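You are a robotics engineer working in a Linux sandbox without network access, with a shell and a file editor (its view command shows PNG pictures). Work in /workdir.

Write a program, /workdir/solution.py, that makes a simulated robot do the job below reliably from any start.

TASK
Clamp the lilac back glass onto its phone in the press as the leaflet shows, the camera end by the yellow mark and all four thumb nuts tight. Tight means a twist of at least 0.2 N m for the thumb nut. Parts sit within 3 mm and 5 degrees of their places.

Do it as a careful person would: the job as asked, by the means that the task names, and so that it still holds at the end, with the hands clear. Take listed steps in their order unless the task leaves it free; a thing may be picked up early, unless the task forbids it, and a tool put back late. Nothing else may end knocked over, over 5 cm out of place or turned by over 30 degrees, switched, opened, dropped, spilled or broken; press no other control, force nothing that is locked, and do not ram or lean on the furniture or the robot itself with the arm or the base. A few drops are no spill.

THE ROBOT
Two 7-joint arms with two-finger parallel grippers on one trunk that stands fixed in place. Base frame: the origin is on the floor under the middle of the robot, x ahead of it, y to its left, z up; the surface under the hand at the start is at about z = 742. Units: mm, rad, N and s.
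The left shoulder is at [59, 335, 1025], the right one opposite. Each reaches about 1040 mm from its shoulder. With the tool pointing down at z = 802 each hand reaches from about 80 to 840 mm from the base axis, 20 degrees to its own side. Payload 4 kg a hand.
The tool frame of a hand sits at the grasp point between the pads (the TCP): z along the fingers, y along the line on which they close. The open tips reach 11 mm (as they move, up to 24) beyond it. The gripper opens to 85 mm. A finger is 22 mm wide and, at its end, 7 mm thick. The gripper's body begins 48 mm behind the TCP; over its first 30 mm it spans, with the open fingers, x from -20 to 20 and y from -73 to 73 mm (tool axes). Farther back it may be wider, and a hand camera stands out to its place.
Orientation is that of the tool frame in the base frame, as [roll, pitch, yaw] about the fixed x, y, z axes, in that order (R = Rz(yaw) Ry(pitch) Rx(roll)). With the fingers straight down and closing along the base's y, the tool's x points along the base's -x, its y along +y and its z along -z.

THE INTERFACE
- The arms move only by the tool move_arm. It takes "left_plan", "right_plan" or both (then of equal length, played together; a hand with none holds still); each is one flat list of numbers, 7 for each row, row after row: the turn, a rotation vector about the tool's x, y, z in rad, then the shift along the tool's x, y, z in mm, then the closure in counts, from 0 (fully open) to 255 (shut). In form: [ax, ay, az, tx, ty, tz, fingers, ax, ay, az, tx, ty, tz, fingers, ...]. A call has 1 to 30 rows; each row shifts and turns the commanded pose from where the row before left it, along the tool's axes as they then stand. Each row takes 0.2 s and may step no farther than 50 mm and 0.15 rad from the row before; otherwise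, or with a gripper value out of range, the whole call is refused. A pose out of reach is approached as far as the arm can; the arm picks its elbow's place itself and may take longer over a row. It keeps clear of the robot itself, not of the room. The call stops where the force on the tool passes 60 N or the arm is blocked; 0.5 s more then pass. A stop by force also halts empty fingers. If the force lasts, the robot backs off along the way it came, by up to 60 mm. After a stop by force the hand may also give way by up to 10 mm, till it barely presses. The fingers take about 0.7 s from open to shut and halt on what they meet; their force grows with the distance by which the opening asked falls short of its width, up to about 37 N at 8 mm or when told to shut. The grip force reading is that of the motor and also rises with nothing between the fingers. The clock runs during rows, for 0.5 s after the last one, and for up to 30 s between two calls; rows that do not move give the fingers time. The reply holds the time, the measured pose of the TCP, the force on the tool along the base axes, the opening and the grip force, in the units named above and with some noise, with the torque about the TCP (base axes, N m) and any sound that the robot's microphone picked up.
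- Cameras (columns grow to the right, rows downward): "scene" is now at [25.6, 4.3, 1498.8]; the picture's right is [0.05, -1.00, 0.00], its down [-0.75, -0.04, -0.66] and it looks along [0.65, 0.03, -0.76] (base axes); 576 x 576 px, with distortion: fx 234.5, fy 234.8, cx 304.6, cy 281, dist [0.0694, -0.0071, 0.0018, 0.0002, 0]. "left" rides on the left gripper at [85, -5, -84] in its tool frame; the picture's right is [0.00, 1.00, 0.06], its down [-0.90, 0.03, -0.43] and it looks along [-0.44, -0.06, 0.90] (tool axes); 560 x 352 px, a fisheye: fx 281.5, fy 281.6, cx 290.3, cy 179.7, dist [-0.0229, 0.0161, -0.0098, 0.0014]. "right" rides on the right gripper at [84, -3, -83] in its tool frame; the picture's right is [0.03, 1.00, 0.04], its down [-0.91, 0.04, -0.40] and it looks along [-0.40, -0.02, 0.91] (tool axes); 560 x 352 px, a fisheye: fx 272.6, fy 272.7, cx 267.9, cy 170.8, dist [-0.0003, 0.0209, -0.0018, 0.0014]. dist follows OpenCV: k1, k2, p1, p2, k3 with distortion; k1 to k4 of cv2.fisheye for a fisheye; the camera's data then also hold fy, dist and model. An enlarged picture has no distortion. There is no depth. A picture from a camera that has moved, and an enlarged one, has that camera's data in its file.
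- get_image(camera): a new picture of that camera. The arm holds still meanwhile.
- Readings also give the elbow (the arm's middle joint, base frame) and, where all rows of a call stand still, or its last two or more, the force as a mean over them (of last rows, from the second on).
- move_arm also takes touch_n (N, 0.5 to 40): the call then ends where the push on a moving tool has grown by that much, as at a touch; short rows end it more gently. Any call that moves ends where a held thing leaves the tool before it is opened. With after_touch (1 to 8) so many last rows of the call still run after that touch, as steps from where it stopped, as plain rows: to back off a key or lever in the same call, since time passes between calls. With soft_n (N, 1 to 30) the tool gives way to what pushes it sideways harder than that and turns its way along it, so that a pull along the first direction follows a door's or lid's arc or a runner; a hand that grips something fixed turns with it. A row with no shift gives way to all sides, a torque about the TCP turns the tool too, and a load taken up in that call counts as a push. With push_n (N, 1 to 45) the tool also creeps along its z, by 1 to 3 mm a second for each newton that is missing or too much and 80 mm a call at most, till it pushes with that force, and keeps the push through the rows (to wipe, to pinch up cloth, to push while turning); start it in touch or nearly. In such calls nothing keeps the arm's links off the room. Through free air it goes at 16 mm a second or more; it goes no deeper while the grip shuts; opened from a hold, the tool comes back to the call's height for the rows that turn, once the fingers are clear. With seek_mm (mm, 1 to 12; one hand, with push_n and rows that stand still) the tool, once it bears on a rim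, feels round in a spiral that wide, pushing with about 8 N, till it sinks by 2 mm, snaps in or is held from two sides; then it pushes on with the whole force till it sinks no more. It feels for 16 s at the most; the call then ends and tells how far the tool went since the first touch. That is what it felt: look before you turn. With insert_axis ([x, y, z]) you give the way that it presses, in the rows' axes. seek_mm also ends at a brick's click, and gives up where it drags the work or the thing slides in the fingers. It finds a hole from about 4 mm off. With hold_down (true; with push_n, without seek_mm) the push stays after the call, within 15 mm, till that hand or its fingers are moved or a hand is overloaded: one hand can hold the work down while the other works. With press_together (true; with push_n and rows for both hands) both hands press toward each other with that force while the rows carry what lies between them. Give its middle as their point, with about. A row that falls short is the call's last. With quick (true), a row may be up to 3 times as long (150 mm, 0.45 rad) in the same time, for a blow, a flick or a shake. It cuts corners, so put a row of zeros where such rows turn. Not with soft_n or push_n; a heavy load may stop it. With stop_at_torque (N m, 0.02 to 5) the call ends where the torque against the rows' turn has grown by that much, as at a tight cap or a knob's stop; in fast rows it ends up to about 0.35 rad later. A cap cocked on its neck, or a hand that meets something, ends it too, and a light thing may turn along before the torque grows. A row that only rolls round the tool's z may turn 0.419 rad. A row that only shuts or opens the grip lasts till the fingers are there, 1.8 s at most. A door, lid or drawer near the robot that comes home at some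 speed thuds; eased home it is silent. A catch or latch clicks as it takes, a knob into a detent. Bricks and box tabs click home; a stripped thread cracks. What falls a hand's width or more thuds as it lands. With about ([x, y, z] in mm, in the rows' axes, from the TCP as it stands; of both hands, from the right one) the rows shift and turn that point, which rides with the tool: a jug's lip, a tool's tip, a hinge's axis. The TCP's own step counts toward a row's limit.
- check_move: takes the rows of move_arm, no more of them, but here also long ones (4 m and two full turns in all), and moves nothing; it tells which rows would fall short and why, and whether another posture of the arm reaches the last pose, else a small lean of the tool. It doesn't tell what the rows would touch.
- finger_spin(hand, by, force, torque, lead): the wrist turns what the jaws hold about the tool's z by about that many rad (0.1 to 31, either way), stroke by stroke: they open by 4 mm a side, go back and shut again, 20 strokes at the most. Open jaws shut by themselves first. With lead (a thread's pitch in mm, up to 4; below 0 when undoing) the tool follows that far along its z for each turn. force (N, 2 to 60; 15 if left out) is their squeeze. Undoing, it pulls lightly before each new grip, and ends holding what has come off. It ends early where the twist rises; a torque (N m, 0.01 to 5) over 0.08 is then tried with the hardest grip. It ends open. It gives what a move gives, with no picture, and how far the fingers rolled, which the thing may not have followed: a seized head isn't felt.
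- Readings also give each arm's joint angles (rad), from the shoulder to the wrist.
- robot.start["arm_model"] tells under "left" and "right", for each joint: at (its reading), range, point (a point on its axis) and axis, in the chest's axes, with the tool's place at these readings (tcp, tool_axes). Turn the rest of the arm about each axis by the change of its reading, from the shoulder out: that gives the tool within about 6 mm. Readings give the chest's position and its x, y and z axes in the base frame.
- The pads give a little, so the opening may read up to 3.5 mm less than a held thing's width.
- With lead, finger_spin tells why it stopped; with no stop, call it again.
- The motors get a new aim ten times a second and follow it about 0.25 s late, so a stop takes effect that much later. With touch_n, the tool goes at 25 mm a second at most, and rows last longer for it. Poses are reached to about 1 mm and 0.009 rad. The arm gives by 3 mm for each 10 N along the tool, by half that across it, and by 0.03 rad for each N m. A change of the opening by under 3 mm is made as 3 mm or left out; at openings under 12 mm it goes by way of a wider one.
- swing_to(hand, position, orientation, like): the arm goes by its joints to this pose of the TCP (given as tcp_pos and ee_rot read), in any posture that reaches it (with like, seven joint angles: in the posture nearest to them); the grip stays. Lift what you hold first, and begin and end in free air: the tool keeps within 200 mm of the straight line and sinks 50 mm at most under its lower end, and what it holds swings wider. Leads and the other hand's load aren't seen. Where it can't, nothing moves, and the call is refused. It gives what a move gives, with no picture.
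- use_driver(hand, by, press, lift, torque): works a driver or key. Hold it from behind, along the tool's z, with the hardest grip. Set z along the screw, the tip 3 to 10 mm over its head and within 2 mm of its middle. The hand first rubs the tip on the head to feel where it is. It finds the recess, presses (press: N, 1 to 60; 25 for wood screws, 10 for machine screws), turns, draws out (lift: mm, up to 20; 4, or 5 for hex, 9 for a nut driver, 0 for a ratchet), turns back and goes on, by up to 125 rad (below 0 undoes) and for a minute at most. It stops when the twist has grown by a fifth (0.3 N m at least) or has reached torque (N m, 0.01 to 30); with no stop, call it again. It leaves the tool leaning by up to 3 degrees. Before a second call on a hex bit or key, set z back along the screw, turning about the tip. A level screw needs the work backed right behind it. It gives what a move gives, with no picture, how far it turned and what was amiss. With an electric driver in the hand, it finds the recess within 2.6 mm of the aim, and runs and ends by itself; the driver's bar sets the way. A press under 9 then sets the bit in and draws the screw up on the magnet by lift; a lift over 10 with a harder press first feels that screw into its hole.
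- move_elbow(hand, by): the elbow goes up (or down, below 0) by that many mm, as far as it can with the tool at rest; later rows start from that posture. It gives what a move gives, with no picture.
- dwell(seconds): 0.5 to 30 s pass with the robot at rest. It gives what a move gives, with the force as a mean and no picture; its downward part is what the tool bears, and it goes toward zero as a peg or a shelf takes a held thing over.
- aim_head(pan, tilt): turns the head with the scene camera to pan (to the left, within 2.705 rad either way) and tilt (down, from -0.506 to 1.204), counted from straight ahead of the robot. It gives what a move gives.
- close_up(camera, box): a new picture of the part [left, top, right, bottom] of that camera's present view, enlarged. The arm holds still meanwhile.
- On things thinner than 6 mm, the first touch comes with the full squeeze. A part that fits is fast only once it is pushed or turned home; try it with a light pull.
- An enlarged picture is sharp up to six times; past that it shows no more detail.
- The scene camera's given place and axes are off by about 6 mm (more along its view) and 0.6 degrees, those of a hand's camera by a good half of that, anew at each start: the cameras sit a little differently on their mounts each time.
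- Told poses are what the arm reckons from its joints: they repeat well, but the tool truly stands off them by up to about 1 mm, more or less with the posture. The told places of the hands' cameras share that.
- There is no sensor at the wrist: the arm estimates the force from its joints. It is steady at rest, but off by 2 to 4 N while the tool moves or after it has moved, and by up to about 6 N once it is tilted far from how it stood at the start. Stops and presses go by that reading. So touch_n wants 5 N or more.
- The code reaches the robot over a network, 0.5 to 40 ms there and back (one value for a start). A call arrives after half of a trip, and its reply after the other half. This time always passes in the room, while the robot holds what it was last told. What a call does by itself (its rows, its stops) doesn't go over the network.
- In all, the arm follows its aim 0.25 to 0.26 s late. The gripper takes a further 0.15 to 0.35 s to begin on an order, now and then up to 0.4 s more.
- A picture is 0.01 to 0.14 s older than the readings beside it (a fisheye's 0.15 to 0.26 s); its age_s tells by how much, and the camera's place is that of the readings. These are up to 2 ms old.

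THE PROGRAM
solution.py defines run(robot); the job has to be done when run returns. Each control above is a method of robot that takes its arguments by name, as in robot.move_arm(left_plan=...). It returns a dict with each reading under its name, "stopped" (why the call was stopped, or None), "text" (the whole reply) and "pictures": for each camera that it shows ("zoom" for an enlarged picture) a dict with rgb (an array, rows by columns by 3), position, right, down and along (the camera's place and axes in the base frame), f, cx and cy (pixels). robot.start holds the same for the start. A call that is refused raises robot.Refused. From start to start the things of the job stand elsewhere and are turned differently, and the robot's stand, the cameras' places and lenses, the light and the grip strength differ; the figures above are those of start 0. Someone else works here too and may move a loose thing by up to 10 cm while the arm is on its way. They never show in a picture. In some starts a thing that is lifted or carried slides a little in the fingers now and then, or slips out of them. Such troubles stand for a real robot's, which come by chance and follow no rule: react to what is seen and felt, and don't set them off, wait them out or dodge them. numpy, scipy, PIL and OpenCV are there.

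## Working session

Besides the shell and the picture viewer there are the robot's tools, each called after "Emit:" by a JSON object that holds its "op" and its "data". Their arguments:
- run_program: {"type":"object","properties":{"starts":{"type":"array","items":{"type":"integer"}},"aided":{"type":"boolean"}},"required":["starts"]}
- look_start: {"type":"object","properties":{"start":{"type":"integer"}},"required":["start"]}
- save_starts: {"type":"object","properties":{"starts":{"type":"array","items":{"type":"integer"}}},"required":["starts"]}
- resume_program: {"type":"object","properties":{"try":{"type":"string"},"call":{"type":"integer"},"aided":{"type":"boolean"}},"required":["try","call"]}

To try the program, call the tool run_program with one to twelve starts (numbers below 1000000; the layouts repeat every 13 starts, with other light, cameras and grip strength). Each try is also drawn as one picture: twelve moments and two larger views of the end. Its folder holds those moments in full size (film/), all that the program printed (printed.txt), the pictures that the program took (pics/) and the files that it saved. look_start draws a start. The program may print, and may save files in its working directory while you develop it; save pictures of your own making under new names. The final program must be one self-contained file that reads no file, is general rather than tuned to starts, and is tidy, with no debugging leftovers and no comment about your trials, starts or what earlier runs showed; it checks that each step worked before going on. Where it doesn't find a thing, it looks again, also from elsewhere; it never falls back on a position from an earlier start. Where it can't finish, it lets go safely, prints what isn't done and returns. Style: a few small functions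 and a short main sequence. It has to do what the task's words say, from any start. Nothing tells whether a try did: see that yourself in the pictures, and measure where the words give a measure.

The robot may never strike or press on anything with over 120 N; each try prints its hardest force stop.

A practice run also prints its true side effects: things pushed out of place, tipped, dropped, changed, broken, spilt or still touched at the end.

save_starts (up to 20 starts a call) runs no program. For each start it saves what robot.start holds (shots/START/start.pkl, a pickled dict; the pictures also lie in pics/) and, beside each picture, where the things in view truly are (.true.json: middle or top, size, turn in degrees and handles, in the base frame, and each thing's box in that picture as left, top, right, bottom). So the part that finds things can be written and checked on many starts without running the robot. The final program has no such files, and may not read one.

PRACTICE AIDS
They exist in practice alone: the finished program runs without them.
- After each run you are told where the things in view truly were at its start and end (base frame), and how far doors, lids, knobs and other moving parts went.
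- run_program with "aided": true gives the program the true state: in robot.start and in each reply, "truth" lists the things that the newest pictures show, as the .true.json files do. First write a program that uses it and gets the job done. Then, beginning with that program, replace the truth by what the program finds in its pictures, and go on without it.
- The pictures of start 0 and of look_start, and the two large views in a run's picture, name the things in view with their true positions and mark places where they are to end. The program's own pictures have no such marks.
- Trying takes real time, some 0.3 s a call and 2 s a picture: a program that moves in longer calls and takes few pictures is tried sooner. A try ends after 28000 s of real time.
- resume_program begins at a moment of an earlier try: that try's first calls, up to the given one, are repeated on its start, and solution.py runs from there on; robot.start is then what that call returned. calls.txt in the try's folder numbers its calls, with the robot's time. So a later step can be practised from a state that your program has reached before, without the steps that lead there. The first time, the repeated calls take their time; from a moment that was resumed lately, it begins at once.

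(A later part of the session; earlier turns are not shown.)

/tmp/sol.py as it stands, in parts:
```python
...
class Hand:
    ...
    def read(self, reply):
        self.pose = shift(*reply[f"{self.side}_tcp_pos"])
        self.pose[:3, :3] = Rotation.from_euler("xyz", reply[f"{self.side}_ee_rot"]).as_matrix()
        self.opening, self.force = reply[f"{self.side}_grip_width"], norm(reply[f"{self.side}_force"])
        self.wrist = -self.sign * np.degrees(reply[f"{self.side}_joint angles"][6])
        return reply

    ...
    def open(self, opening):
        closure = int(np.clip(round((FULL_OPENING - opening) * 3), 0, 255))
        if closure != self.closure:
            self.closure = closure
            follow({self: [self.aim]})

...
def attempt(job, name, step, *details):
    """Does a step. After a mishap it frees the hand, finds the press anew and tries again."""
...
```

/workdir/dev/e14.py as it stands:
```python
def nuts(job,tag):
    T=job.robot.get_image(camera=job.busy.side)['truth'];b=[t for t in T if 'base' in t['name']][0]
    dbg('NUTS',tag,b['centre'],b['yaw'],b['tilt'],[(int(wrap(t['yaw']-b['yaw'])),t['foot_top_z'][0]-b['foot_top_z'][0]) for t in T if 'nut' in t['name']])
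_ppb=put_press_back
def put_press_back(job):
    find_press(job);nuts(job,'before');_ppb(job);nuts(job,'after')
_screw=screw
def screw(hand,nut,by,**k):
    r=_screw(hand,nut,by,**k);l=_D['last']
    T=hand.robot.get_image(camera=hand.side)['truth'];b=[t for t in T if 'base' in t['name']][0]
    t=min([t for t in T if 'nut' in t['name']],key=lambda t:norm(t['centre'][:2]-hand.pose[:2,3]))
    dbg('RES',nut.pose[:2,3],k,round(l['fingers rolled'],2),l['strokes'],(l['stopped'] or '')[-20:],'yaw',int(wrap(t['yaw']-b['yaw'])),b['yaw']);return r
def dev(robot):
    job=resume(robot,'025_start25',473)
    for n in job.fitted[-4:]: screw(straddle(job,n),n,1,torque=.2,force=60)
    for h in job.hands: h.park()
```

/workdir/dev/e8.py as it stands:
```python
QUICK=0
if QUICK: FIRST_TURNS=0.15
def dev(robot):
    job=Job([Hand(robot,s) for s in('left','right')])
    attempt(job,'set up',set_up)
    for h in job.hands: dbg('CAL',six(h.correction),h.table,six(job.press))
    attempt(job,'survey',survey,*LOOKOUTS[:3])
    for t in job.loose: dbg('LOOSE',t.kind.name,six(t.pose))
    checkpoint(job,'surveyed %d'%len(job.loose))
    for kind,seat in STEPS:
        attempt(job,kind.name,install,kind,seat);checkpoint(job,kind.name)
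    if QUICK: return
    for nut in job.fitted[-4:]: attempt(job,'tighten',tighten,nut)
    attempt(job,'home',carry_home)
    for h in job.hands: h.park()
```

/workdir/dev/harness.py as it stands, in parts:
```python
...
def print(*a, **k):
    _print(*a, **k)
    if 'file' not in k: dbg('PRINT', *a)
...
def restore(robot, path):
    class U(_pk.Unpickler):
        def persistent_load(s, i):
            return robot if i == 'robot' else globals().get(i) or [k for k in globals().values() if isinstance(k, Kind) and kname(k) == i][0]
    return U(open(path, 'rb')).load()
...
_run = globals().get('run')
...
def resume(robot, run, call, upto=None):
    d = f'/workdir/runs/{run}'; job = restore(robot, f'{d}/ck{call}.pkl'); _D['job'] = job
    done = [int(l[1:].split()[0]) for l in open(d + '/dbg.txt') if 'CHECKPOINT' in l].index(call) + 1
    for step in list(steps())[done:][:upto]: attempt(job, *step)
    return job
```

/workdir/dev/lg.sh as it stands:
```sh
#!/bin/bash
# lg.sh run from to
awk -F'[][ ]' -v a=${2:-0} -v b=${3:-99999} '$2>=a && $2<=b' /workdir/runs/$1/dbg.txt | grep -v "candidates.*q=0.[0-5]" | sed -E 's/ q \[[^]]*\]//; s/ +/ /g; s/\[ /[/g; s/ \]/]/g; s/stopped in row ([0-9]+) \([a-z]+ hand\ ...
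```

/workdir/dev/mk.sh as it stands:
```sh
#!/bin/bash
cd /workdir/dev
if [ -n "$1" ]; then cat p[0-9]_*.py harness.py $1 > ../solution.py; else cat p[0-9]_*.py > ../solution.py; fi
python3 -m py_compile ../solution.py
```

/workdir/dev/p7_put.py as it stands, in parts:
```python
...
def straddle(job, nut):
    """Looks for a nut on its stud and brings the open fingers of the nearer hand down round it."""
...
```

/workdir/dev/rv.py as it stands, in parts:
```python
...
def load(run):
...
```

View /workdir/view/m.png

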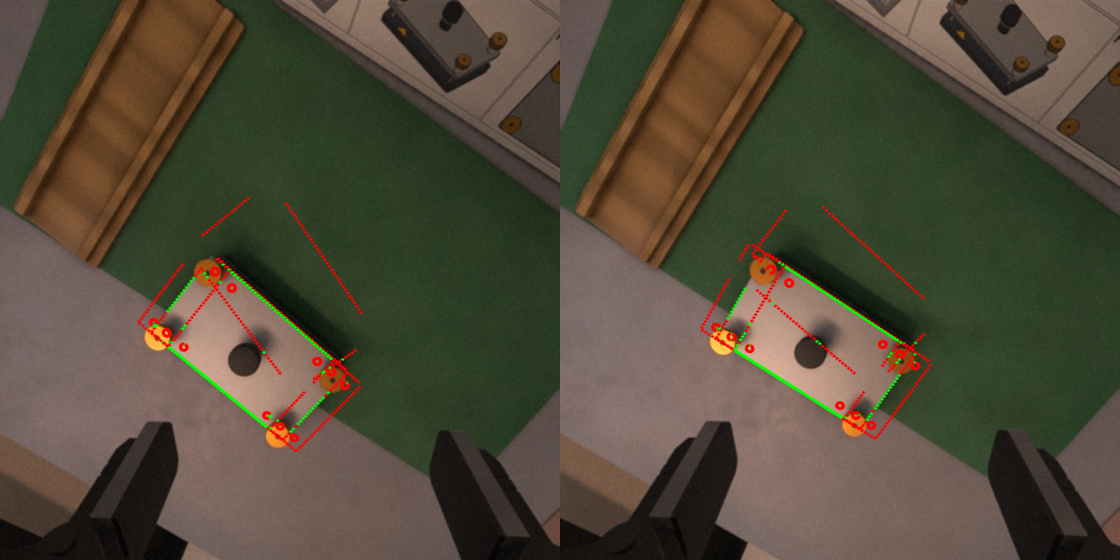

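```bash
cd /workdir/dev; sed -n '597,599p' ../runs/028_start25/calls.txt; python3 - <<'EOF'
s=open('e14.py').read()
s=s.replace("job=resume(robot,'025_start25',473)\n","job=restore(robot,'/workdir/runs/028_start25/ck125.pkl');attempt(job,'back',put_press_back)\n").replace("    for n in job.fitted[-4:]: screw(straddle(job,n),n,1,torque=.2,force=60)\n","")
open('e15.py','w').write(s)
EOF
./mk.sh e15.py
```

```text
597 1639.5 s finger_spin
598 1639.5 s get_image
599 1641.8 s move_arm
```

Emit:
{"op": "resume_program", "data": {"try": "028_start25", "call": 598, "aided": true}}

```text
start 25: the program ran to its end; ended at 1682 s after 23 calls; force stops 0; side effects: none; picture: runs/029_start25/film.png
truly, at the start (base frame, mm): press base middle [692.0, -21.0, 768.0], turned -118.0 degrees; plain silicone pad middle [831.0, -39.0, 741.0], turned -106.0 degrees; freshly glued phone middle [669.0, 223.0, 757.0], turned 72.0 degrees; lilac back glass middle [767.0, 211.0, 753.0], turned 82.0 degrees; windowed silicone pad middle [870.0, 198.0, 755.0], turned 73.0 degrees; pressure plate middle [826.0, -243.0, 760.0], turned -90.0 degrees; end stop middle [668.0, -198.0, 746.0], turned 106.0 degrees; end stop middle [711.0, -289.0, 746.0], turned -66.0 degrees; nylon spacer middle [748.0, -185.0, 743.0], turned -84.0 degrees; nylon spacer middle [697.0, -257.0, 743.0], turned -102.0 degrees; nylon spacer middle [667.0, 117.0, 743.0], turned -99.0 degrees; nylon spacer middle [596.0, -265.0, 743.0], turned -112.0 degrees; thumb nut middle [615.0, -143.0, 745.0], turned -69.0 degrees; thumb nut middle [645.0, -312.0, 745.0], turned -75.0 degrees; thumb nut middle [749.0, 120.0, 745.0], turned -96.0 degrees; thumb nut middle [629.0, -239.0, 745.0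], turned -99.0 degrees
truly, at the end (base frame, mm): press base middle [694.0, -18.0, 768.0], turned -117.0 degrees; pressure plate middle [694.0, -18.0, 794.0], turned -117.0 degrees; end stop middle [661.0, -82.0, 762.0], turned -117.0 degrees; nylon spacer middle [693.0, 72.0, 787.0], turned -58.0 degrees; nylon spacer middle [768.0, 34.0, 787.0], turned -67.0 degrees; nylon spacer middle [695.0, -107.0, 787.0], turned -126.0 degrees; nylon spacer middle [620.0, -70.0, 787.0], turned -114.0 degrees; thumb nut middle [695.0, -108.0, 799.0], turned -41.0 degrees; thumb nut middle [693.0, 73.0, 799.0], turned -63.0 degrees; thumb nut middle [620.0, -70.0, 799.0], turned -61.0 degrees; thumb nut middle [768.0, 34.0, 799.0], turned -123.0 degrees; black lead middle [578.0, 536.0, 741.0]; black round plug middle [656.0, 529.0, 744.0], turned -44.0 degrees; new element middle [654.0, -620.0, 778.0], turned -77.0 degrees; element stand middle [654.0, -620.0, 748.0], turned -77.0 degrees; black round plug middle [680.0, 611.0, 744.0], turned -24.0 degrees
real 79
```

```bash
cd /workdir; dev/lg.sh 029_start25 0 30 200 | grep -v fit | head -30
```

```text
[0 0s] >> attempt back
[0 0s] >> find_press
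[1 1642s] r [544. -2.2 1050.5] [-179.9 0. 36.3] w 41.1 0.0 F [-1.8,-1.6,-1.2] Tz 0.11 
[2 1643s] r [543.9 -2.2 1050.7] [-179.9 -0.1 36.3] w 85.3 0.1 F [-1.8,-1.6,-1.2] Tz 0.1 
[4 1643s] NUTS before [500.0,-9.0,766.0] -116.0 0 [(76,54.0),(54,54.0),(56,54.0),(-6,54.0)]
[4 1643s] >> haul
[5 1647s] r [498.7 -100. 864.9] [-179.9 -20. -14.1] w 85.3 0.1 F [-0.8,-0.1,0.7] Tz 0.12 
[6 1648s] r [498.7 -100. 864.9] [-179.9 -20. -14.1] w 45.2 0.0 F [-0.7,-0.1,0.5] Tz 0.13 
[7 1650s] r [498.5 -99.9 815.5] [-179.9 -20. -14.1] w 45.2 0.1 F [-1.9,0.2,1.0] Tz 0.18 t9
[8 1653s] l [494.6 83.2 864.8] [180. -20. -38.3] w 41.1 0.1 F [-1.7,0.6,-2.0] Tz 0.5 
[9 1654s] l [494.6 83.3 864.8] [180. -20. -38.3] w 46.0 0.0 F [-1.6,0.7,-2.1] Tz 0.5 
[10 1656s] l [495. 83.7 815.] [180. -20. -38.3] w 46.0 0.0 F [-0.2,-1.4,-3.4] Tz 0.26 t9
[11 1657s] l [494.9 84.4 815.2] [-179.9 -20. -38.2] w 26.8 26.0 F [0.8,0.8,-3.5] Tz 0.37 
[12 1658s] r [498.5 -98.7 815.7] [-179.8 -20.1 -14.] w 26.8 25.8 F [-1.7,2.7,1.1] Tz 0.21 
[13 1665s] l [673.7 75.8 825.] [179.9 -19.6 -38.2] w 26.8 25.8 F [-1.7,-2.5,-17.0] Tz 0.31 
[14 1667s] l [689.7 75.6 818.3] [179.9 -19.8 -38.2] w 26.8 25.5 F [-3.8,-0.6,-7.3] Tz 0.34 
[15 1670s] l [688.6 76.1 817.1] [-179.9 -20.1 -38.2] w 45.5 0.1 F [-1.1,-0.2,-1.8] Tz 0.32 
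[16 1672s] r [691.3 -108. 820.] [179.9 -19.7 -13.8] w 45.5 0.1 F [-1.2,0.8,1.0] Tz 0.1 
[17 1673s] l [658.9 75.5 899.1] [-179.8 -20.2 -38.3] w 46.0 0.0 F [-1.2,0.0,-1.8] Tz 0.43 
[17 1673s] >> find_press
[18 1676s] l [480.7 399.9 988.7] [180. 0. -15.2] w 46.0 0.1 F [0.0,-0.8,-2.9] Tz 0.37 
[19 1678s] r [673.4 -53. 1051.8] [-179.8 -14.9 26.2] w 45.5 0.0 F [-2.7,-0.4,-0.3] Tz 0.11 
[20 1679s] r [673.4 -53. 1051.8] [-179.8 -14.9 26.2] w 85.3 0.0 F [-2.4,-0.4,-0.4] Tz 0.11 
[22 1679s] NUTS after [694.0,-18.0,768.0] -117.0 0 [(76,54.0),(54,54.0),(56,54.0),(-6,54.0)]
[22 1679s] CHECKPOINT back
[23 1682s] r [479.2 -400.2 991.] [-179.9 -0.3 15.] w 85.3 0.0 F [-2.4,0.0,0.6] Tz 0.17 
[23 1682s] PRINT real 79
```

```bash
cd /workdir/dev; cat > e16.py <<'EOF'
def dev(robot): _run(robot)
EOF
./mk.sh e16.py; python3 fake.py 0.015 13; nproc
```

```text
0:411/4 1:544/10 2:454/5 3:444/4 4:436/4 5:454/5 6:448/5 7:423/4 8:375/2 9:562/11 10:388/3 11:423/4 12:454/6 2
```

Emit:
{"op": "run_program", "data": {"starts": [0,1,19,22,23,24,28,29], "aided": true}}

```text
start 0: the program ran to its end; ended at 1717 s after 616 calls; force stops 0; side effects: none; picture: runs/030_start0/film.png
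truly, at the start (base frame, mm): press base middle [658.0, 58.0, 774.0], turned -87.0 degrees; plain silicone pad middle [849.0, 109.0, 747.0], turned -103.0 degrees; freshly glued phone middle [666.0, 295.0, 763.0], turned 93.0 degrees; lilac back glass middle [754.0, 295.0, 759.0], turned 75.0 degrees; windowed silicone pad middle [852.0, 288.0, 761.0], turned 95.0 degrees; pressure plate middle [825.0, -114.0, 766.0], turned -79.0 degrees; end stop middle [646.0, 187.0, 752.0], turned -83.0 degrees; end stop middle [642.0, -199.0, 752.0], turned -131.0 degrees; nylon spacer middle [699.0, -105.0, 749.0], turned -90.0 degrees; nylon spacer middle [737.0, -137.0, 749.0], turned -109.0 degrees; nylon spacer middle [727.0, -215.0, 749.0], turned -104.0 degrees; nylon spacer middle [748.0, 180.0, 749.0], turned -91.0 degrees; thumb nut middle [604.0, -123.0, 751.0], turned -88.0 degrees; thumb nut middle [712.0, -181.0, 751.0], turned -116.0 degrees; thumb nut middle [612.0, -235.0, 751.0], turned -99.0 degrees; thumb nut middle [650.0, -76.0, 751.0], turned -123.0 degrees
truly, at the end (base frame, mm): press base middle [652.0, 57.0, 774.0], turned -86.0 degrees; plain silicone pad middle [652.0, 57.0, 762.0], turned -86.0 degrees; freshly glued phone middle [653.0, 56.0, 769.0], turned -86.0 degrees; lilac back glass middle [652.0, 56.0, 772.0], turned -85.0 degrees; windowed silicone pad middle [652.0, 57.0, 775.0], turned -85.0 degrees; pressure plate middle [651.0, 58.0, 800.0], turned -86.0 degrees; end stop middle [647.0, 129.0, 768.0], turned -86.0 degrees; end stop middle [658.0, -14.0, 768.0], turned -86.0 degrees; nylon spacer middle [700.0, -20.0, 793.0], turned -73.0 degrees; nylon spacer middle [688.0, 140.0, 793.0], turned -94.0 degrees; nylon spacer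 middle [616.0, -26.0, 793.0], turned 10.0 degrees; nylon spacer middle [604.0, 134.0, 793.0], turned -101.0 degrees; thumb nut middle [688.0, 140.0, 805.0], turned -117.0 degrees; thumb nut middle [604.0, 134.0, 805.0], turned -112.0 degrees; thumb nut middle [700.0, -19.0, 805.0], turned -65.0 degrees; thumb nut middle [616.0, -26.0, 805.0], turned -93.0 degrees
fitting the thumb nut: it slipped out of the fingers
fitting the thumb nut: it isn't between the fingers
Done: the back glass is clamped on its phone, and all four nuts are tight.
real 2677

start 1: the program ran to its end; ended at 1750 s after 613 calls; force stops 0; side effects: none; picture: runs/030_start1/film.png
truly, at the start (base frame, mm): press base middle [665.0, 80.0, 776.0], turned -92.0 degrees; plain silicone pad middle [848.0, 143.0, 748.0], turned -81.0 degrees; freshly glued phone middle [674.0, 319.0, 764.0], turned -87.0 degrees; lilac back glass middle [765.0, 327.0, 760.0], turned 98.0 degrees; windowed silicone pad middle [868.0, 323.0, 762.0], turned 90.0 degrees; pressure plate middle [849.0, -85.0, 768.0], turned -83.0 degrees; end stop middle [673.0, -172.0, 754.0], turned 95.0 degrees; end stop middle [766.0, 214.0, 754.0], turned -82.0 degrees; nylon spacer middle [731.0, -84.0, 751.0], turned -83.0 degrees; nylon spacer middle [666.0, -127.0, 751.0], turned -98.0 degrees; nylon spacer middle [741.0, -143.0, 751.0], turned -123.0 degrees; nylon spacer middle [859.0, -204.0, 751.0], turned -95.0 degrees; thumb nut middle [631.0, -134.0, 753.0], turned -112.0 degrees; thumb nut middle [743.0, -191.0, 753.0], turned -115.0 degrees; thumb nut middle [621.0, 213.0, 753.0], turned -99.0 degrees; thumb nut middle [667.0, -46.0, 753.0], turned -84.0 degrees
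truly, at the end (base frame, mm): press base middle [662.0, 79.0, 776.0], turned -94.0 degrees; plain silicone pad middle [663.0, 78.0, 763.0], turned -94.0 degrees; freshly glued phone middle [662.0, 77.0, 770.0], turned -94.0 degrees; lilac back glass middle [662.0, 78.0, 774.0], turned -94.0 degrees; windowed silicone pad middle [662.0, 78.0, 777.0], turned -94.0 degrees; pressure plate middle [661.0, 79.0, 801.0], turned -94.0 degrees; end stop middle [667.0, 150.0, 770.0], turned -94.0 degrees; end stop middle [657.0, 6.0, 770.0], turned -94.0 degrees; nylon spacer middle [699.0, -4.0, 794.0], turned -81.0 degrees; nylon spacer middle [709.0, 155.0, 794.0], turned -54.0 degrees; nylon spacer middle [625.0, 160.0, 794.0], turned -89.0 degrees; nylon spacer middle [614.0, 1.0, 794.0], turned -72.0 degrees; thumb nut middle [615.0, 1.0, 806.0], turned -82.0 degrees; thumb nut middle [709.0, 156.0, 806.0], turned -128.0 degrees; thumb nut middle [699.0, -4.0, 806.0], turned -93.0 degrees; thumb nut middle [625.0, 161.0, 806.0], turned -112.0 degrees
fitting the end stop: it slipped out of the fingers
Done: the back glass is clamped on its phone, and all four nuts are tight.
real 2825

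start 19: the program ran to its end; ended at 1758 s after 649 calls; force stops 0; side effects: none; picture: runs/030_start19/film.png
truly, at the start (base frame, mm): press base middle [691.0, 90.0, 778.0], turned -90.0 degrees; plain silicone pad middle [865.0, 142.0, 750.0], turned -93.0 degrees; freshly glued phone middle [617.0, 359.0, 766.0], turned 82.0 degrees; lilac back glass middle [730.0, 340.0, 762.0], turned -99.0 degrees; windowed silicone pad middle [830.0, 331.0, 764.0], turned 74.0 degrees; pressure plate middle [845.0, -46.0, 769.0], turned -83.0 degrees; end stop middle [664.0, -66.0, 755.0], turned -90.0 degrees; end stop middle [754.0, 212.0, 755.0], turned -88.0 degrees; nylon spacer middle [618.0, -119.0, 752.0], turned -100.0 degrees; nylon spacer middle [666.0, 229.0, 752.0], turned -60.0 degrees; nylon spacer middle [713.0, -113.0, 752.0], turned -82.0 degrees; nylon spacer middle [672.0, -193.0, 752.0], turned -101.0 degrees; thumb nut middle [736.0, -190.0, 754.0], turned -115.0 degrees; thumb nut middle [750.0, -119.0, 754.0], turned -120.0 degrees; thumb nut middle [631.0, -176.0, 754.0], turned -106.0 degrees; thumb nut middle [731.0, -54.0, 754.0], turned -85.0 degrees
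truly, at the end (base frame, mm): press base middle [682.0, 92.0, 778.0], turned -92.0 degrees; plain silicone pad middle [682.0, 92.0, 765.0], turned -92.0 degrees; freshly glued phone middle [682.0, 91.0, 772.0], turned -92.0 degrees; lilac back glass middle [682.0, 92.0, 776.0], turned -92.0 degrees; windowed silicone pad middle [682.0, 92.0, 779.0], turned -92.0 degrees; pressure plate middle [682.0, 92.0, 803.0], turned -92.0 degrees; end stop middle [680.0, 20.0, 771.0], turned -92.0 degrees; end stop middle [685.0, 163.0, 771.0], turned -92.0 degrees; nylon spacer middle [721.0, 10.0, 796.0], turned -80.0 degrees; nylon spacer middle [642.0, 173.0, 796.0], turned -48.0 degrees; nylon spacer middle [637.0, 13.0, 796.0], turned -43.0 degrees; nylon spacer middle [726.0, 171.0, 796.0], turned -58.0 degrees; thumb nut middle [722.0, 11.0, 808.0], turned -84.0 degrees; thumb nut middle [727.0, 171.0, 808.0], turned -151.0 degrees; thumb nut middle [643.0, 173.0, 808.0], turned -93.0 degrees; thumb nut middle [638.0, 13.0, 808.0], turned -60.0 degrees
fitting the windowed pad: it slipped out of the fingers
fitting the pressure plate: it slipped out of the fingers
Done: the back glass is clamped on its phone, and all four nuts are tight.
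real 2715

start 22: the program ran to its end; ended at 1590 s after 562 calls; force stops 0; side effects: none; picture: runs/030_start22/film.png
truly, at the start (base frame, mm): press base middle [691.0, 37.0, 766.0], turned -102.0 degrees; plain silicone pad middle [877.0, 74.0, 738.0], turned -82.0 degrees; freshly glued phone middle [649.0, 265.0, 754.0], turned -85.0 degrees; lilac back glass middle [764.0, 282.0, 750.0], turned 101.0 degrees; windowed silicone pad middle [859.0, 297.0, 752.0], turned 105.0 degrees; pressure plate middle [839.0, -141.0, 757.0], turned -102.0 degrees; end stop middle [649.0, 165.0, 743.0], turned -79.0 degrees; end stop middle [749.0, 176.0, 743.0], turned -82.0 degrees; nylon spacer middle [698.0, -217.0, 740.0], turned -102.0 degrees; nylon spacer middle [747.0, -198.0, 740.0], turned -104.0 degrees; nylon spacer middle [769.0, -273.0, 740.0], turned -80.0 degrees; nylon spacer middle [663.0, -242.0, 740.0], turned -71.0 degrees; thumb nut middle [618.0, -174.0, 742.0], turned -96.0 degrees; thumb nut middle [643.0, -119.0, 742.0], turned -102.0 degrees; thumb nut middle [668.0, -188.0, 742.0], turned -87.0 degrees; thumb nut middle [737.0, -136.0, 742.0], turned -101.0 degrees
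truly, at the end (base frame, mm): press base middle [683.0, 41.0, 766.0], turned -104.0 degrees; plain silicone pad middle [682.0, 40.0, 753.0], turned -104.0 degrees; freshly glued phone middle [683.0, 40.0, 760.0], turned -104.0 degrees; lilac back glass middle [683.0, 41.0, 764.0], turned -105.0 degrees; windowed silicone pad middle [683.0, 41.0, 767.0], turned -104.0 degrees; pressure plate middle [683.0, 40.0, 791.0], turned -105.0 degrees; end stop middle [665.0, -29.0, 759.0], turned -104.0 degrees; end stop middle [701.0, 111.0, 759.0], turned -104.0 degrees; nylon spacer middle [622.0, -26.0, 784.0], turned -21.0 degrees; nylon spacer middle [661.0, 128.0, 784.0], turned -73.0 degrees; nylon spacer middle [704.0, -47.0, 784.0], turned -49.0 degrees; nylon spacer middle [744.0, 108.0, 784.0], turned -49.0 degrees; thumb nut middle [662.0, 129.0, 796.0], turned -94.0 degrees; thumb nut middle [622.0, -26.0, 796.0], turned -49.0 degrees; thumb nut middle [743.0, 108.0, 796.0], turned -121.0 degrees; thumb nut middle [704.0, -47.0, 796.0], turned -49.0 degrees
Done: the back glass is clamped on its phone, and all four nuts are tight.
real 2621

start 23: the program ran to its end; ended at 2105 s after 820 calls; force stops 0; side effects: none; picture: runs/030_start23/film.png
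truly, at the start (base frame, mm): press base middle [701.0, 47.0, 772.0], turned -90.0 degrees; plain silicone pad middle [853.0, 98.0, 745.0], turned -99.0 degrees; freshly glued phone middle [629.0, 289.0, 761.0], turned 129.0 degrees; lilac back glass middle [740.0, 293.0, 757.0], turned -76.0 degrees; windowed silicone pad middle [837.0, 317.0, 759.0], turned 106.0 degrees; pressure plate middle [853.0, -139.0, 764.0], turned -85.0 degrees; end stop middle [648.0, 184.0, 750.0], turned -104.0 degrees; end stop middle [789.0, 162.0, 750.0], turned -92.0 degrees; nylon spacer middle [701.0, -106.0, 747.0], turned -134.0 degrees; nylon spacer middle [753.0, -119.0, 747.0], turned -104.0 degrees; nylon spacer middle [750.0, -179.0, 747.0], turned -46.0 degrees; nylon spacer middle [760.0, -210.0, 747.0], turned -127.0 degrees; thumb nut middle [628.0, -68.0, 749.0], turned -68.0 degrees; thumb nut middle [658.0, -137.0, 749.0], turned -76.0 degrees; thumb nut middle [628.0, -222.0, 749.0], turned -114.0 degrees; thumb nut middle [688.0, -200.0, 749.0], turned -117.0 degrees
truly, at the end (base frame, mm): press base middle [550.0, 44.0, 770.0], turned -88.0 degrees; plain silicone pad middle [551.0, 43.0, 758.0], turned 92.0 degrees; freshly glued phone middle [551.0, 43.0, 765.0], turned -88.0 degrees; lilac back glass middle [551.0, 44.0, 768.0], turned -88.0 degrees; windowed silicone pad middle [550.0, 44.0, 771.0], turned -88.0 degrees; pressure plate middle [550.0, 44.0, 796.0], turned -89.0 degrees; end stop middle [548.0, 116.0, 764.0], turned -88.0 degrees; end stop middle [553.0, -28.0, 764.0], turned -88.0 degrees; nylon spacer middle [505.0, 122.0, 789.0], turned -116.0 degrees; nylon spacer middle [595.0, -34.0, 789.0], turned -85.0 degrees; nylon spacer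 middle [511.0, -37.0, 789.0], turned -75.0 degrees; nylon spacer middle [590.0, 126.0, 789.0], turned -8.0 degrees; thumb nut middle [595.0, -34.0, 801.0], turned -46.0 degrees; thumb nut middle [589.0, 126.0, 801.0], turned -98.0 degrees; thumb nut middle [511.0, -37.0, 801.0], turned -73.0 degrees; thumb nut middle [505.0, 123.0, 801.0], turned -118.0 degrees
fitting the plain pad: it slipped out of the fingers
fitting the plain pad: it slipped out of the fingers
fitting the pressure plate: it isn't between the fingers
fitting the spacer: it slipped out of the fingers
fitting the thumb nut: it slipped out of the fingers
putting the press back: the press didn't follow the hands
putting the press back: the press didn't follow the hands
putting the press back: the press didn't follow the hands
putting the press back: the press didn't follow the hands
putting the press back: the press didn't follow the hands
putting the press back: the press didn't follow the hands
putting the press back: the press didn't follow the hands
putting the press back: the press didn't follow the hands
Stopped, as putting the press back failed again and again. Not done: putting the press back.
real 3011

start 24: the program ran to its end; ended at 2223 s after 835 calls; force stops 0; side effects: none; picture: runs/030_start24/film.png
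truly, at the start (base frame, mm): press base middle [707.0, 48.0, 781.0], turned -101.0 degrees; plain silicone pad middle [855.0, 100.0, 753.0], turned -120.0 degrees; freshly glued phone middle [648.0, 300.0, 770.0], turned 90.0 degrees; lilac back glass middle [763.0, 296.0, 765.0], turned -93.0 degrees; windowed silicone pad middle [865.0, 291.0, 767.0], turned 95.0 degrees; pressure plate middle [845.0, -108.0, 773.0], turned -112.0 degrees; end stop middle [664.0, 211.0, 759.0], turned -93.0 degrees; end stop middle [771.0, 192.0, 759.0], turned -84.0 degrees; nylon spacer middle [752.0, -107.0, 756.0], turned -68.0 degrees; nylon spacer middle [688.0, -250.0, 756.0], turned -77.0 degrees; nylon spacer middle [723.0, -154.0, 756.0], turned -86.0 degrees; nylon spacer middle [647.0, -133.0, 756.0], turned -62.0 degrees; thumb nut middle [655.0, -170.0, 758.0], turned -96.0 degrees; thumb nut middle [711.0, -83.0, 758.0], turned -113.0 degrees; thumb nut middle [620.0, -219.0, 758.0], turned -73.0 degrees; thumb nut middle [631.0, -62.0, 758.0], turned -59.0 degrees
truly, at the end (base frame, mm): press base middle [517.0, -25.0, 779.0], turned -26.0 degrees; plain silicone pad middle [518.0, -25.0, 766.0], turned 154.0 degrees; freshly glued phone middle [518.0, -25.0, 774.0], turned -26.0 degrees; lilac back glass middle [517.0, -24.0, 777.0], turned -26.0 degrees; windowed silicone pad middle [517.0, -24.0, 780.0], turned -26.0 degrees; pressure plate middle [517.0, -24.0, 804.0], turned -26.0 degrees; end stop middle [582.0, -57.0, 773.0], turned -26.0 degrees; end stop middle [453.0, 6.0, 773.0], turned -26.0 degrees; nylon spacer middle [464.0, 48.0, 797.0], turned 63.0 degrees; nylon spacer middle [608.0, -23.0, 797.0], turned 25.0 degrees; nylon spacer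 middle [427.0, -27.0, 797.0], turned 22.0 degrees; nylon spacer middle [570.0, -98.0, 797.0], turned -37.0 degrees; thumb nut middle [427.0, -28.0, 809.0], turned 4.0 degrees; thumb nut middle [571.0, -98.0, 809.0], turned -57.0 degrees; thumb nut middle [608.0, -22.0, 809.0], turned 22.0 degrees; thumb nut middle [464.0, 48.0, 809.0], turned -1.0 degrees
fitting the thumb nut: it has slid in the fingers
fitting the thumb nut: it has slid in the fingers
fitting the thumb nut: it has slid in the fingers
fitting the thumb nut: it has slid in the fingers
fitting the thumb nut: it slipped out of the fingers
putting the press back: the press didn't follow the hands
putting the press back: the press didn't follow the hands
putting the press back: the press didn't follow the hands
putting the press back: the press didn't follow the hands
putting the press back: the press didn't follow the hands
putting the press back: the press didn't follow the hands
putting the press back: the press didn't follow the hands
putting the press back: the press didn't follow the hands
Stopped, as putting the press back failed again and again. Not done: putting the press back.
real 3143

start 28: the program ran to its end; ended at 1612 s after 579 calls; force stops 0; side effects: none; picture: runs/030_start28/film.png
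truly, at the start (base frame, mm): press base middle [704.0, 83.0, 781.0], turned -106.0 degrees; plain silicone pad middle [827.0, 133.0, 753.0], turned -104.0 degrees; freshly glued phone middle [659.0, 351.0, 770.0], turned -84.0 degrees; lilac back glass middle [753.0, 355.0, 765.0], turned 105.0 degrees; windowed silicone pad middle [846.0, 369.0, 767.0], turned 106.0 degrees; pressure plate middle [873.0, -55.0, 773.0], turned -88.0 degrees; end stop middle [657.0, 252.0, 759.0], turned -64.0 degrees; end stop middle [776.0, -182.0, 759.0], turned 114.0 degrees; nylon spacer middle [623.0, -146.0, 756.0], turned -97.0 degrees; nylon spacer middle [696.0, -225.0, 756.0], turned -93.0 degrees; nylon spacer middle [728.0, -160.0, 756.0], turned -88.0 degrees; nylon spacer middle [743.0, -64.0, 756.0], turned -85.0 degrees; thumb nut middle [751.0, 206.0, 758.0], turned -84.0 degrees; thumb nut middle [670.0, -105.0, 758.0], turned -91.0 degrees; thumb nut middle [644.0, -208.0, 758.0], turned -89.0 degrees; thumb nut middle [729.0, -119.0, 758.0], turned -120.0 degrees
truly, at the end (base frame, mm): press base middle [701.0, 85.0, 781.0], turned -92.0 degrees; plain silicone pad middle [702.0, 84.0, 768.0], turned -92.0 degrees; freshly glued phone middle [701.0, 84.0, 776.0], turned -92.0 degrees; lilac back glass middle [701.0, 85.0, 779.0], turned -92.0 degrees; windowed silicone pad middle [701.0, 85.0, 782.0], turned -92.0 degrees; pressure plate middle [700.0, 85.0, 806.0], turned -92.0 degrees; end stop middle [703.0, 157.0, 775.0], turned -92.0 degrees; end stop middle [699.0, 13.0, 775.0], turned 88.0 degrees; nylon spacer middle [662.0, 165.0, 799.0], turned 6.0 degrees; nylon spacer middle [741.0, 3.0, 799.0], turned -79.0 degrees; nylon spacer middle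 [656.0, 6.0, 799.0], turned -137.0 degrees; nylon spacer middle [746.0, 163.0, 799.0], turned -55.0 degrees; thumb nut middle [746.0, 163.0, 811.0], turned -169.0 degrees; thumb nut middle [657.0, 6.0, 811.0], turned -51.0 degrees; thumb nut middle [662.0, 166.0, 811.0], turned -82.0 degrees; thumb nut middle [741.0, 4.0, 811.0], turned -84.0 degrees
fitting the spacer: the press isn't where it was
fitting the spacer: it slipped out of the fingers
Done: the back glass is clamped on its phone, and all four nuts are tight.
real 2570

start 29: the program ran to its end; ended at 1656 s after 595 calls; force stops 0; side effects: none; picture: runs/030_start29/film.png
truly, at the start (base frame, mm): press base middle [693.0, 81.0, 775.0], turned -100.0 degrees; plain silicone pad middle [822.0, 157.0, 748.0], turned -86.0 degrees; freshly glued phone middle [625.0, 315.0, 764.0], turned 87.0 degrees; lilac back glass middle [735.0, 323.0, 760.0], turned -95.0 degrees; windowed silicone pad middle [834.0, 313.0, 762.0], turned 97.0 degrees; pressure plate middle [833.0, -113.0, 767.0], turned -90.0 degrees; end stop middle [636.0, -158.0, 753.0], turned 105.0 degrees; end stop middle [673.0, -86.0, 753.0], turned -59.0 degrees; nylon spacer middle [643.0, -64.0, 750.0], turned -90.0 degrees; nylon spacer middle [720.0, -72.0, 750.0], turned -101.0 degrees; nylon spacer middle [752.0, 216.0, 750.0], turned -73.0 degrees; nylon spacer middle [626.0, -126.0, 750.0], turned -78.0 degrees; thumb nut middle [729.0, -226.0, 752.0], turned -82.0 degrees; thumb nut middle [625.0, 193.0, 752.0], turned -68.0 degrees; thumb nut middle [743.0, -135.0, 752.0], turned -114.0 degrees; thumb nut middle [700.0, -176.0, 752.0], turned -86.0 degrees
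truly, at the end (base frame, mm): press base middle [683.0, 81.0, 775.0], turned -100.0 degrees; plain silicone pad middle [683.0, 82.0, 763.0], turned -100.0 degrees; freshly glued phone middle [683.0, 80.0, 770.0], turned -100.0 degrees; lilac back glass middle [683.0, 81.0, 773.0], turned -99.0 degrees; windowed silicone pad middle [683.0, 81.0, 776.0], turned -99.0 degrees; pressure plate middle [682.0, 82.0, 801.0], turned -99.0 degrees; end stop middle [695.0, 152.0, 769.0], turned 81.0 degrees; end stop middle [671.0, 10.0, 769.0], turned -100.0 degrees; nylon spacer middle [654.0, 167.0, 794.0], turned -90.0 degrees; nylon spacer middle [712.0, -4.0, 794.0], turned -79.0 degrees; nylon spacer middle [737.0, 153.0, 794.0], turned -19.0 degrees; nylon spacer middle [628.0, 9.0, 794.0], turned -128.0 degrees; thumb nut middle [628.0, 9.0, 806.0], turned -56.0 degrees; thumb nut middle [655.0, 167.0, 806.0], turned -128.0 degrees; thumb nut middle [737.0, 153.0, 806.0], turned -127.0 degrees; thumb nut middle [711.0, -4.0, 806.0], turned -53.0 degrees
fitting the spacer: it isn't between the fingers
Done: the back glass is clamped on its phone, and all four nuts are tight.
real 2626
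```

```bash
cd /workdir; for s in 23 24 28; do n=$(grep "attempt putting" runs/030_start$s/dbg.txt | head -1 | sed 's/^\[//; s/ .*//'); echo "== $s from $n"; dev/lg.sh 030_start$s $((n+6)) $((n+11)) 170 | grep -v "fit\|>>" | head -8; done; for s in 0 1 19 22 23 24 28 29; do echo -n "$s: "; grep " fing .*torque" runs/030_start$s/dbg.txt | sed -E "s/.*'torque': 0.([0-9]).*rolled: ([0-9]\.[0-9]).*strokes: [0-9]+(.*)/\1:\2\3/; s/ *stopped.*asked for.*/T/; s/ *stopped.*at about ([0-9.]+).*/H\1/" | tr '\n' ' '; echo; done | cut -c1-330
```

```text
== 23 from 672
[678 1861s] l [533.2 128.6 819.1] [179.8 -19.9 -11.6] w 46.0 0.0 F [1.3,0.1,0.5] Tz 0.26 t9
[679 1862s] l [533.1 128.1 819.1] [179.7 -19.9 -11.6] w 26.8 26.2 F [0.8,-1.1,1.1] Tz 0.14 
[680 1864s] r [449.4 -34.7 819.6] [-179.7 -20.1 11.9] w 26.8 25.8 F [-3.3,0.9,1.3] Tz -0.01 
[681 1867s] l [569.9 127.5 827.3] [-179.8 -18.8 -12.] w 26.8 26.0 F [-1.9,-0.6,1.1] Tz 0.11 STOP13 the held thing left the tool; the commanded pose is now the measured on
[682 1868s] l [569.9 127.5 827.3] [-179.8 -18.8 -12.] w 46.0 0.1 F [-0.9,0.0,0.6] Tz 0.15 
[683 1870s] r [494.2 -35.8 834.6] [180. -20. 11.9] w 46.0 0.0 F [-1.2,-0.6,0.9] Tz 0.04 
== 24 from 680
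[686 1946s] l [485.8 82.8 827.8] [180. -19.9 35.] w 46.1 0.0 F [-1.7,0.2,-2.8] Tz 0.26 t9
[687 1947s] l [486.8 80.9 828.3] [179.7 -19.9 34.9] w 26.6 21.9 F [2.0,-2.5,-2.5] Tz 0.04 
[688 1949s] r [547. -90.2 828.1] [-180. -20. 58.8] w 26.6 22.3 F [0.3,0.9,0.2] Tz 0.24 
[689 1952s] l [528.4 94.5 843.] [180. -19.9 35.] w 0.0 17.8 F [-1.9,0.4,-2.3] Tz -0.23 STOP13 the held thing left the tool; the commanded pose is now the measured one
[690 1953s] l [528.3 94.4 843.2] [180. -19.9 35.] w 46.1 0.0 F [-2.1,0.3,-2.3] Tz -0.24 
[691 1954s] r [590.5 -79.6 843.9] [179.9 -20. 58.8] w 45.7 0.1 F [0.7,0.3,0.4] Tz 0.12 
== 28 from 558
[564 1583s] l [418.9 158.2 828.2] [179.9 -19.8 -12.8] w 45.6 0.0 F [0.2,-1.3,-0.3] Tz 0.22 t9
[565 1585s] l [418.5 157.6 829.3] [179.9 -19.9 -12.8] w 26.5 37.0 F [-1.0,-2.1,-1.0] Tz -0.01 
[566 1586s] r [501. -5.5 829.4] [-179.7 -20. 11.1] w 26.9 37.0 F [-1.5,1.0,0.7] Tz 0.26 
[567 1593s] l [601.6 166.8 842.1] [-180. -19.6 -12.3] w 26.1 36.9 F [0.4,2.1,-16.9] Tz 0.08 
[568 1596s] l [658.8 169.3 840.1] [-179.7 -19.8 -12.4] w 26.1 36.5 F [-13.4,3.7,2.8] Tz 0.08 
[569 1598s] l [660.3 169.1 843.1] [-179.8 -19.9 -12.2] w 46.0 0.0 F [0.1,0.0,-0.9] Tz 0.04 
0: 3:2.4 2:0.6 3:2.4 2:0.6 3:2.4 2:0.6 3:2.4 2:0.6 3:2.4 2:0.0T 3:2.4 2:0.0T 3:2.4 2:0.6 3:2.4 2:0.0T 3:0.8T 3:1.1T 3:0.8T 3:0.2T 3:0.2T 
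1: 3:2.4 2:0.6 3:2.4 2:0.6 3:2.4 2:0.6 3:2.4 2:0.6 3:2.4 2:0.0T 3:2.4 2:0.0T 3:2.4 2:0.6 3:2.4 2:0.0T 3:0.9T 3:1.1T 3:0.0T 3:0.0T 3:0.6T 
19: 3:2.4 2:0.6 3:2.4 2:0.6 3:2.4 2:0.6 3:2.4 2:0.6 3:2.4 2:0.2T 3:2.4 2:0.3T 3:2.4 2:0.6 3:2.4 2:0.0T 3:0.8T 3:1.1T 3:0.7T 3:0.2T 3:0.1T 
22: 3:2.4 2:0.6 3:2.4 2:0.6 3:2.4 2:0.6 3:2.4 2:0.6 3:2.4 2:0.0T 3:2.4T 3:2.4 2:0.6 3:2.4 2:0.0T 3:0.0T 3:1.4T 3:0.8T 3:0.9T 3:0.0T 
23: 3:2.4 2:0.6 3:2.4 2:0.6 3:2.4 2:0.6 3:2.4 2:0.6 3:2.4 2:0.0T 3:2.4 2:0.3T 3:2.4 2:0.6 3:2.4 2:0.1T 3:2.4 2:0.0T 3:0.9T 3:2.4 2:0.0T 3:0.6T 3:0.3T 
24: 3:2.4 2:0.6 3:2.4 2:0.6 3:2.4 2:0.6 3:2.4 2:0.6 3:2.4 2:0.6 3:2.4 2:0.3T 3:2.4 2:0.6 3:2.4 2:0.6 3:2.4 2:0.1T 3:2.4 2:0.3T 3:2.4 2:0.1T 3:2.4 2:0.1T 3:2.4 2:0.3T 3:0.3T 3:0.3T 
28: 3:2.4 2:0.6 3:2.4 2:0.6 3:2.4 2:0.6 3:2.4 2:0.6 3:2.4 2:0.0T 3:2.4 2:0.0T 3:2.4 2:0.6 3:2.4 2:0.0T 3:0.0T 3:1.0T 3:0.1T 3:0.4T 3:0.0T 
29: 3:2.4 2:0.6 3:2.4 2:0.6 3:2.4 2:0.6 3:2.4 2:0.6 3:2.4 2:0.4T 3:2.4 2:0.0T 3:2.4 2:0.6 3:2.4 2:0.0T 3:0.0T 3:2.4 2:0.0T 3:2.4 2:0.0T 3:0.3T 3:0.8T 
```

```bash
cd /workdir; dev/lg.sh 030_start24 3 20 170 | grep -v ">>" | head -18; for s in 0 1 19 22 23 24 28 29; do echo -n "$s: "; grep -E "(candidates|calibrate|track_press) (press base|pressure plate)" runs/030_start$s/dbg.txt | grep -v "candidates pressure" | sed -E 's/^\[([0-9]+) .* true (.*) [0-9]+\.0 (-?[0-9.]+) [0-9]+$/\1|\2 \3/; s/\.0//g' | awk -F'|' '$2!=p{printf "%s:%s  ",$1,$2} {p=$2}' | cut -c1-300; echo; done
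```

```text
[3 11s] l [663.1 13.3 1025.6] [-179.9 -10.2 -26.2] w 85.3 0.1 F [0.2,0.6,-0.2] Tz -0.15 
[4 11s] fit#1 candidates press base [708.4 47.2 754.6 0. 0. 78.3] q=0.95 d [-0.1 -0.9 -1.4 0. 0. 0.] true [707.0,48.0] 751.0 -101.0 0
[4 11s] fit#1 candidates press base [708.4 47.2 754.6 0. 0. 78.3] q=0.95 d [-2.5 -1.4 12.6 0. 0. 0.] true [707.0,48.0] 751.0 -101.0 0
[5 18s] l [684.3 137.3 867.9] [179.9 7.9 78.3] w 85.3 0.1 F [-0.9,0.5,-1.7] Tz -0.06 
[6 19s] l [684.3 137.3 867.8] [179.9 7.9 78.3] w 25.6 0.0 F [-1.1,0.4,-1.5] Tz -0.05 
[7 22s] l [684.4 137.6 816.9] [179.9 7.9 78.2] w 25.6 0.1 F [-0.5,0.6,-0.8] Tz 0.13 t9
[8 26s] r [649.6 -25.5 866.5] [179.8 8. -101.6] w 85.3 0.0 F [0.2,0.3,1.3] Tz 0.01 
[9 27s] r [650.7 -25.7 867.3] [179.8 8. -101.5] w 85.3 0.1 F [0.6,-0.2,0.7] Tz -0.04 
[10 28s] r [650.7 -25.7 867.3] [179.8 8. -101.5] w 25.6 0.1 F [0.6,-0.2,0.8] Tz -0.04 
[11 31s] r [650.4 -25.6 816.5] [179.7 8. -101.5] w 25.9 0.1 F [0.4,2.2,-0.8] Tz 0.08 t9
[12 32s] l [682.3 137.9 817.4] [-179.8 7.9 78.3] w 5.8 21.1 F [-4.3,3.0,-0.4] Tz -0.07 
[13 34s] r [648.7 -25.4 817.2] [179.6 8. -101.5] w 5.8 20.9 F [-2.0,1.6,-0.3] Tz 0.13 
[14 40s] l [471. 139.9 815.8] [179.7 7.8 78.3] w 5.8 21.3 F [2.3,1.1,-2.0] Tz -0.03 
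[15 41s] l [470.3 138.9 817.9] [-179.8 7.9 78.3] w 25.9 0.3 F [0.0,0.0,-2.2] Tz -0.03 
[16 42s] r [435.6 -25.1 816.5] [-179.9 7.8 -101.7] w 25.9 0.0 F [0.1,2.0,-0.6] Tz -0.02 
[17 43s] l [439.4 138.3 903.] [-179.9 7.9 78.3] w 25.9 0.1 F [-0.9,0.9,-0.9] Tz -0.22 
[18 47s] r [479.5 -399. 988.6] [180. 0.2 15.1] w 25.9 0.1 F [0.4,0.5,-0.6] Tz -0.06 
[19 51s] l [498.1 18.8 1026.9] [180. 0. -33.3] w 25.9 0.1 F [-0.2,1.5,-1.3] Tz -0.13 
0: 3:[658, 58] -87  21:[497, 56] -86  263:[496, 57] -86  

1: 4:[665, 80] -92  22:[497, 72] -92  306:[497, 73] -92  450:[497, 73] -93  

19: 3:[691, 90] -90  20:[498, 71] -91  

22: 3:[691, 37] -102  21:[498, 42] -102  254:[498, 41] -102  296:[498, 42] -102  318:[498, 41] -102  

23: 3:[701, 47] -90  22:[496, 47] -90  498:[495, 47] -90  

24: 4:[707, 48] -101  22:[498, 56] -101  293:[498, 57] -101  373:[474, 48] -87  482:[475, 48] -87  

28: 3:[704, 83] -106  21:[498, 75] -105  269:[465, 70] -90  290:[463, 76] -91  

29: 3:[693, 81] -100  20:[499, 77] -99  290:[498, 78] -99  
```

```bash
cd /workdir/dev; cat > moved.py <<'EOF'
import pickle,sys,numpy as np
# when did things move while not being the part in hand
for r in sys.argv[1:]:
    log=pickle.load(open(f'/workdir/runs/{r}/log.pkl','rb'));last=None;out=[]
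    for k,n,d in log:
        if k!='view' or not d['truth']: continue
        b=[t for t in d['truth'] if 'base' in t['name']]
        if not b: continue
        b=np.r_[b[0]['centre'][:2],b[0]['yaw']]
        if last is None or np.abs(b-last).max()>1.5: out.append(f'#{n}:{b.astype(int).tolist()}');last=b
    print(r,*out[:12])
EOF
python3 moved.py 030_start{0,1,19,22,23,24,28,29}; ./lg.sh 030_start28 255 272 190 | head -30
```

```text
030_start0 #1:[658, 58, -87] #2:[497, 56, -86] #145:[652, 57, -86]
030_start1 #1:[665, 80, -92] #2:[497, 72, -92] #144:[662, 79, -94]
030_start19 #1:[691, 90, -90] #2:[498, 71, -91] #149:[682, 92, -92]
030_start22 #1:[691, 37, -102] #2:[498, 42, -102] #135:[683, 41, -104]
030_start23 #1:[701, 47, -90] #2:[496, 47, -90] #167:[528, 48, -91] #169:[544, 45, -88] #175:[551, 44, -88] #179:[549, 43, -87]
030_start24 #1:[707, 48, -101] #2:[498, 56, -101] #91:[475, 49, -87] #147:[520, -2, -43] #165:[519, -8, -38] #169:[517, -25, -26]
030_start28 #1:[704, 83, -106] #2:[498, 75, -105] #64:[466, 71, -90] #66:[464, 75, -91] #134:[701, 85, -92]
030_start29 #1:[693, 81, -100] #2:[499, 77, -99] #144:[683, 81, -100]
[255 466s] fit#62 seen_in_place pressure plate [497.5 75.7 782.5 0. -0. 75.2] q=0.87 d [0. 0.2 -1.1 0. -0. 0.] true [497.0,76.0] 783.0 -105.0 0
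[255 466s] CHECKPOINT fitting the pressure plate
[255 466s] >> attempt fitting the spacer spacer
[255 466s] >> confirm spacer [622.3 -144.8 750.4 0. 0. 0.]
[256 469s] l [479.6 398.9 990.] [-180. 0.1 -15.] w 37.4 0.1 F [0.2,-0.4,-1.5] Tz -0.13 
[257 472s] r [622. -144.4 846.2] [-179.7 0.1 14.8] w 44.5 0.0 F [0.7,-0.9,0.4] Tz 0.16 
[258 473s] r [622. -144.4 846.3] [-179.7 0. 14.8] w 85.0 0.1 F [0.7,-0.8,0.5] Tz 0.15 
[259 473s] fit#63 candidates spacer [622.8 -145.1 751.5 0. 0. 0.] q=1.00 d [-0.1 -0.3 0. 0. 0. 0.] true [623.0,-146.0] 751.0 -97.0 0
[260 474s] r [622.2 -145.3 846.6] [-179.7 0. 14.8] w 24.6 0.0 F [-0.3,-1.2,1.1] Tz 0.09 
[261 476s] r [622.2 -145.2 798.2] [-179.7 0.1 14.8] w 25.0 0.1 F [-2.6,-2.2,0.5] Tz 0.12 
[262 477s] r [622.7 -145. 778.1] [-179.7 0.1 14.8] w 24.6 0.1 F [1.0,-0.7,-0.1] Tz 0.25 t9
[263 479s] r [622.7 -145. 778.1] [-179.7 0.1 14.8] w 14.8 25.2 F [0.9,-0.9,0.2] Tz 0.26 
[264 480s] r [622.1 -144.9 803.8] [-179.7 0.1 14.8] w 14.8 24.5 F [-2.2,-1.9,-0.6] Tz -0.14 
[264 480s] >> lower_in
[265 483s] r [627.2 130.6 805.7] [-179.9 -0.2 30.1] w 14.8 25.0 F [-0.2,-1.5,1.4] Tz 0.03 right hand out of reach,approached as far as the arm can: row 11 (row 11: joint 4 at its end (1 is a
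[266 486s] r [464.6 145.5 845.3] [-179.6 -0.3 50.1] w 14.8 25.1 F [1.1,-2.1,-0.6] Tz 0.03 
[267 487s] r [463.6 146. 845.3] [-179.6 -0.3 50.] w 14.8 25.0 F [-0.4,-2.6,1.5] Tz 0.02 
[268 487s] fit#64 measure_grip spacer [463.9 146.6 818.9 0.1 -0.2 35.2] q=0.98 d [0.4 0.1 0.2 -0.1 0.2 -0.] true [464.0,146.0] 818.0 -62.0 0
[268 487s] fit#64 measure_grip spacer [463.9 146.6 818.9 0.1 -0.2 35.2] q=0.98 d [0.4 0.1 0.2 -0.1 0.2 -0.] true [464.0,146.0] 818.0 -62.0 0
[269 487s] fit#65 track_press pressure plate [497.5 75.1 784.5 0. 0. 75.6] q=0.18 d [-0.5 0.1 0. 0. 0. 0.4] true [465.0,70.0] 783.0 -90.0 0
[269 487s] PRINT fitting the spacer: the press isn't where it was
[269 487s] >> set_down
[270 489s] r [448.4 222.9 804.6] [-179.7 0. 46.2] w 7.0 0.1 F [0.6,-1.5,1.0] Tz 0.04 STOP7 the held thing left the tool; the commanded pose is now the measured one
[270 489s] PRINT fitting the spacer: it slipped out of the fingers
[271 491s] r [448.1 223. 866.4] [-179.7 0. 46.2] w 7.0 0.0 F [-1.2,-2.3,0.3] Tz -0.08 
[271 491s] >> find_press
[272 494s] r [480.5 -399.9 990.8] [-179.7 0.1 15.1] w 7.0 0.1 F [-1.2,-1.4,1.3] Tz 0.08 
```

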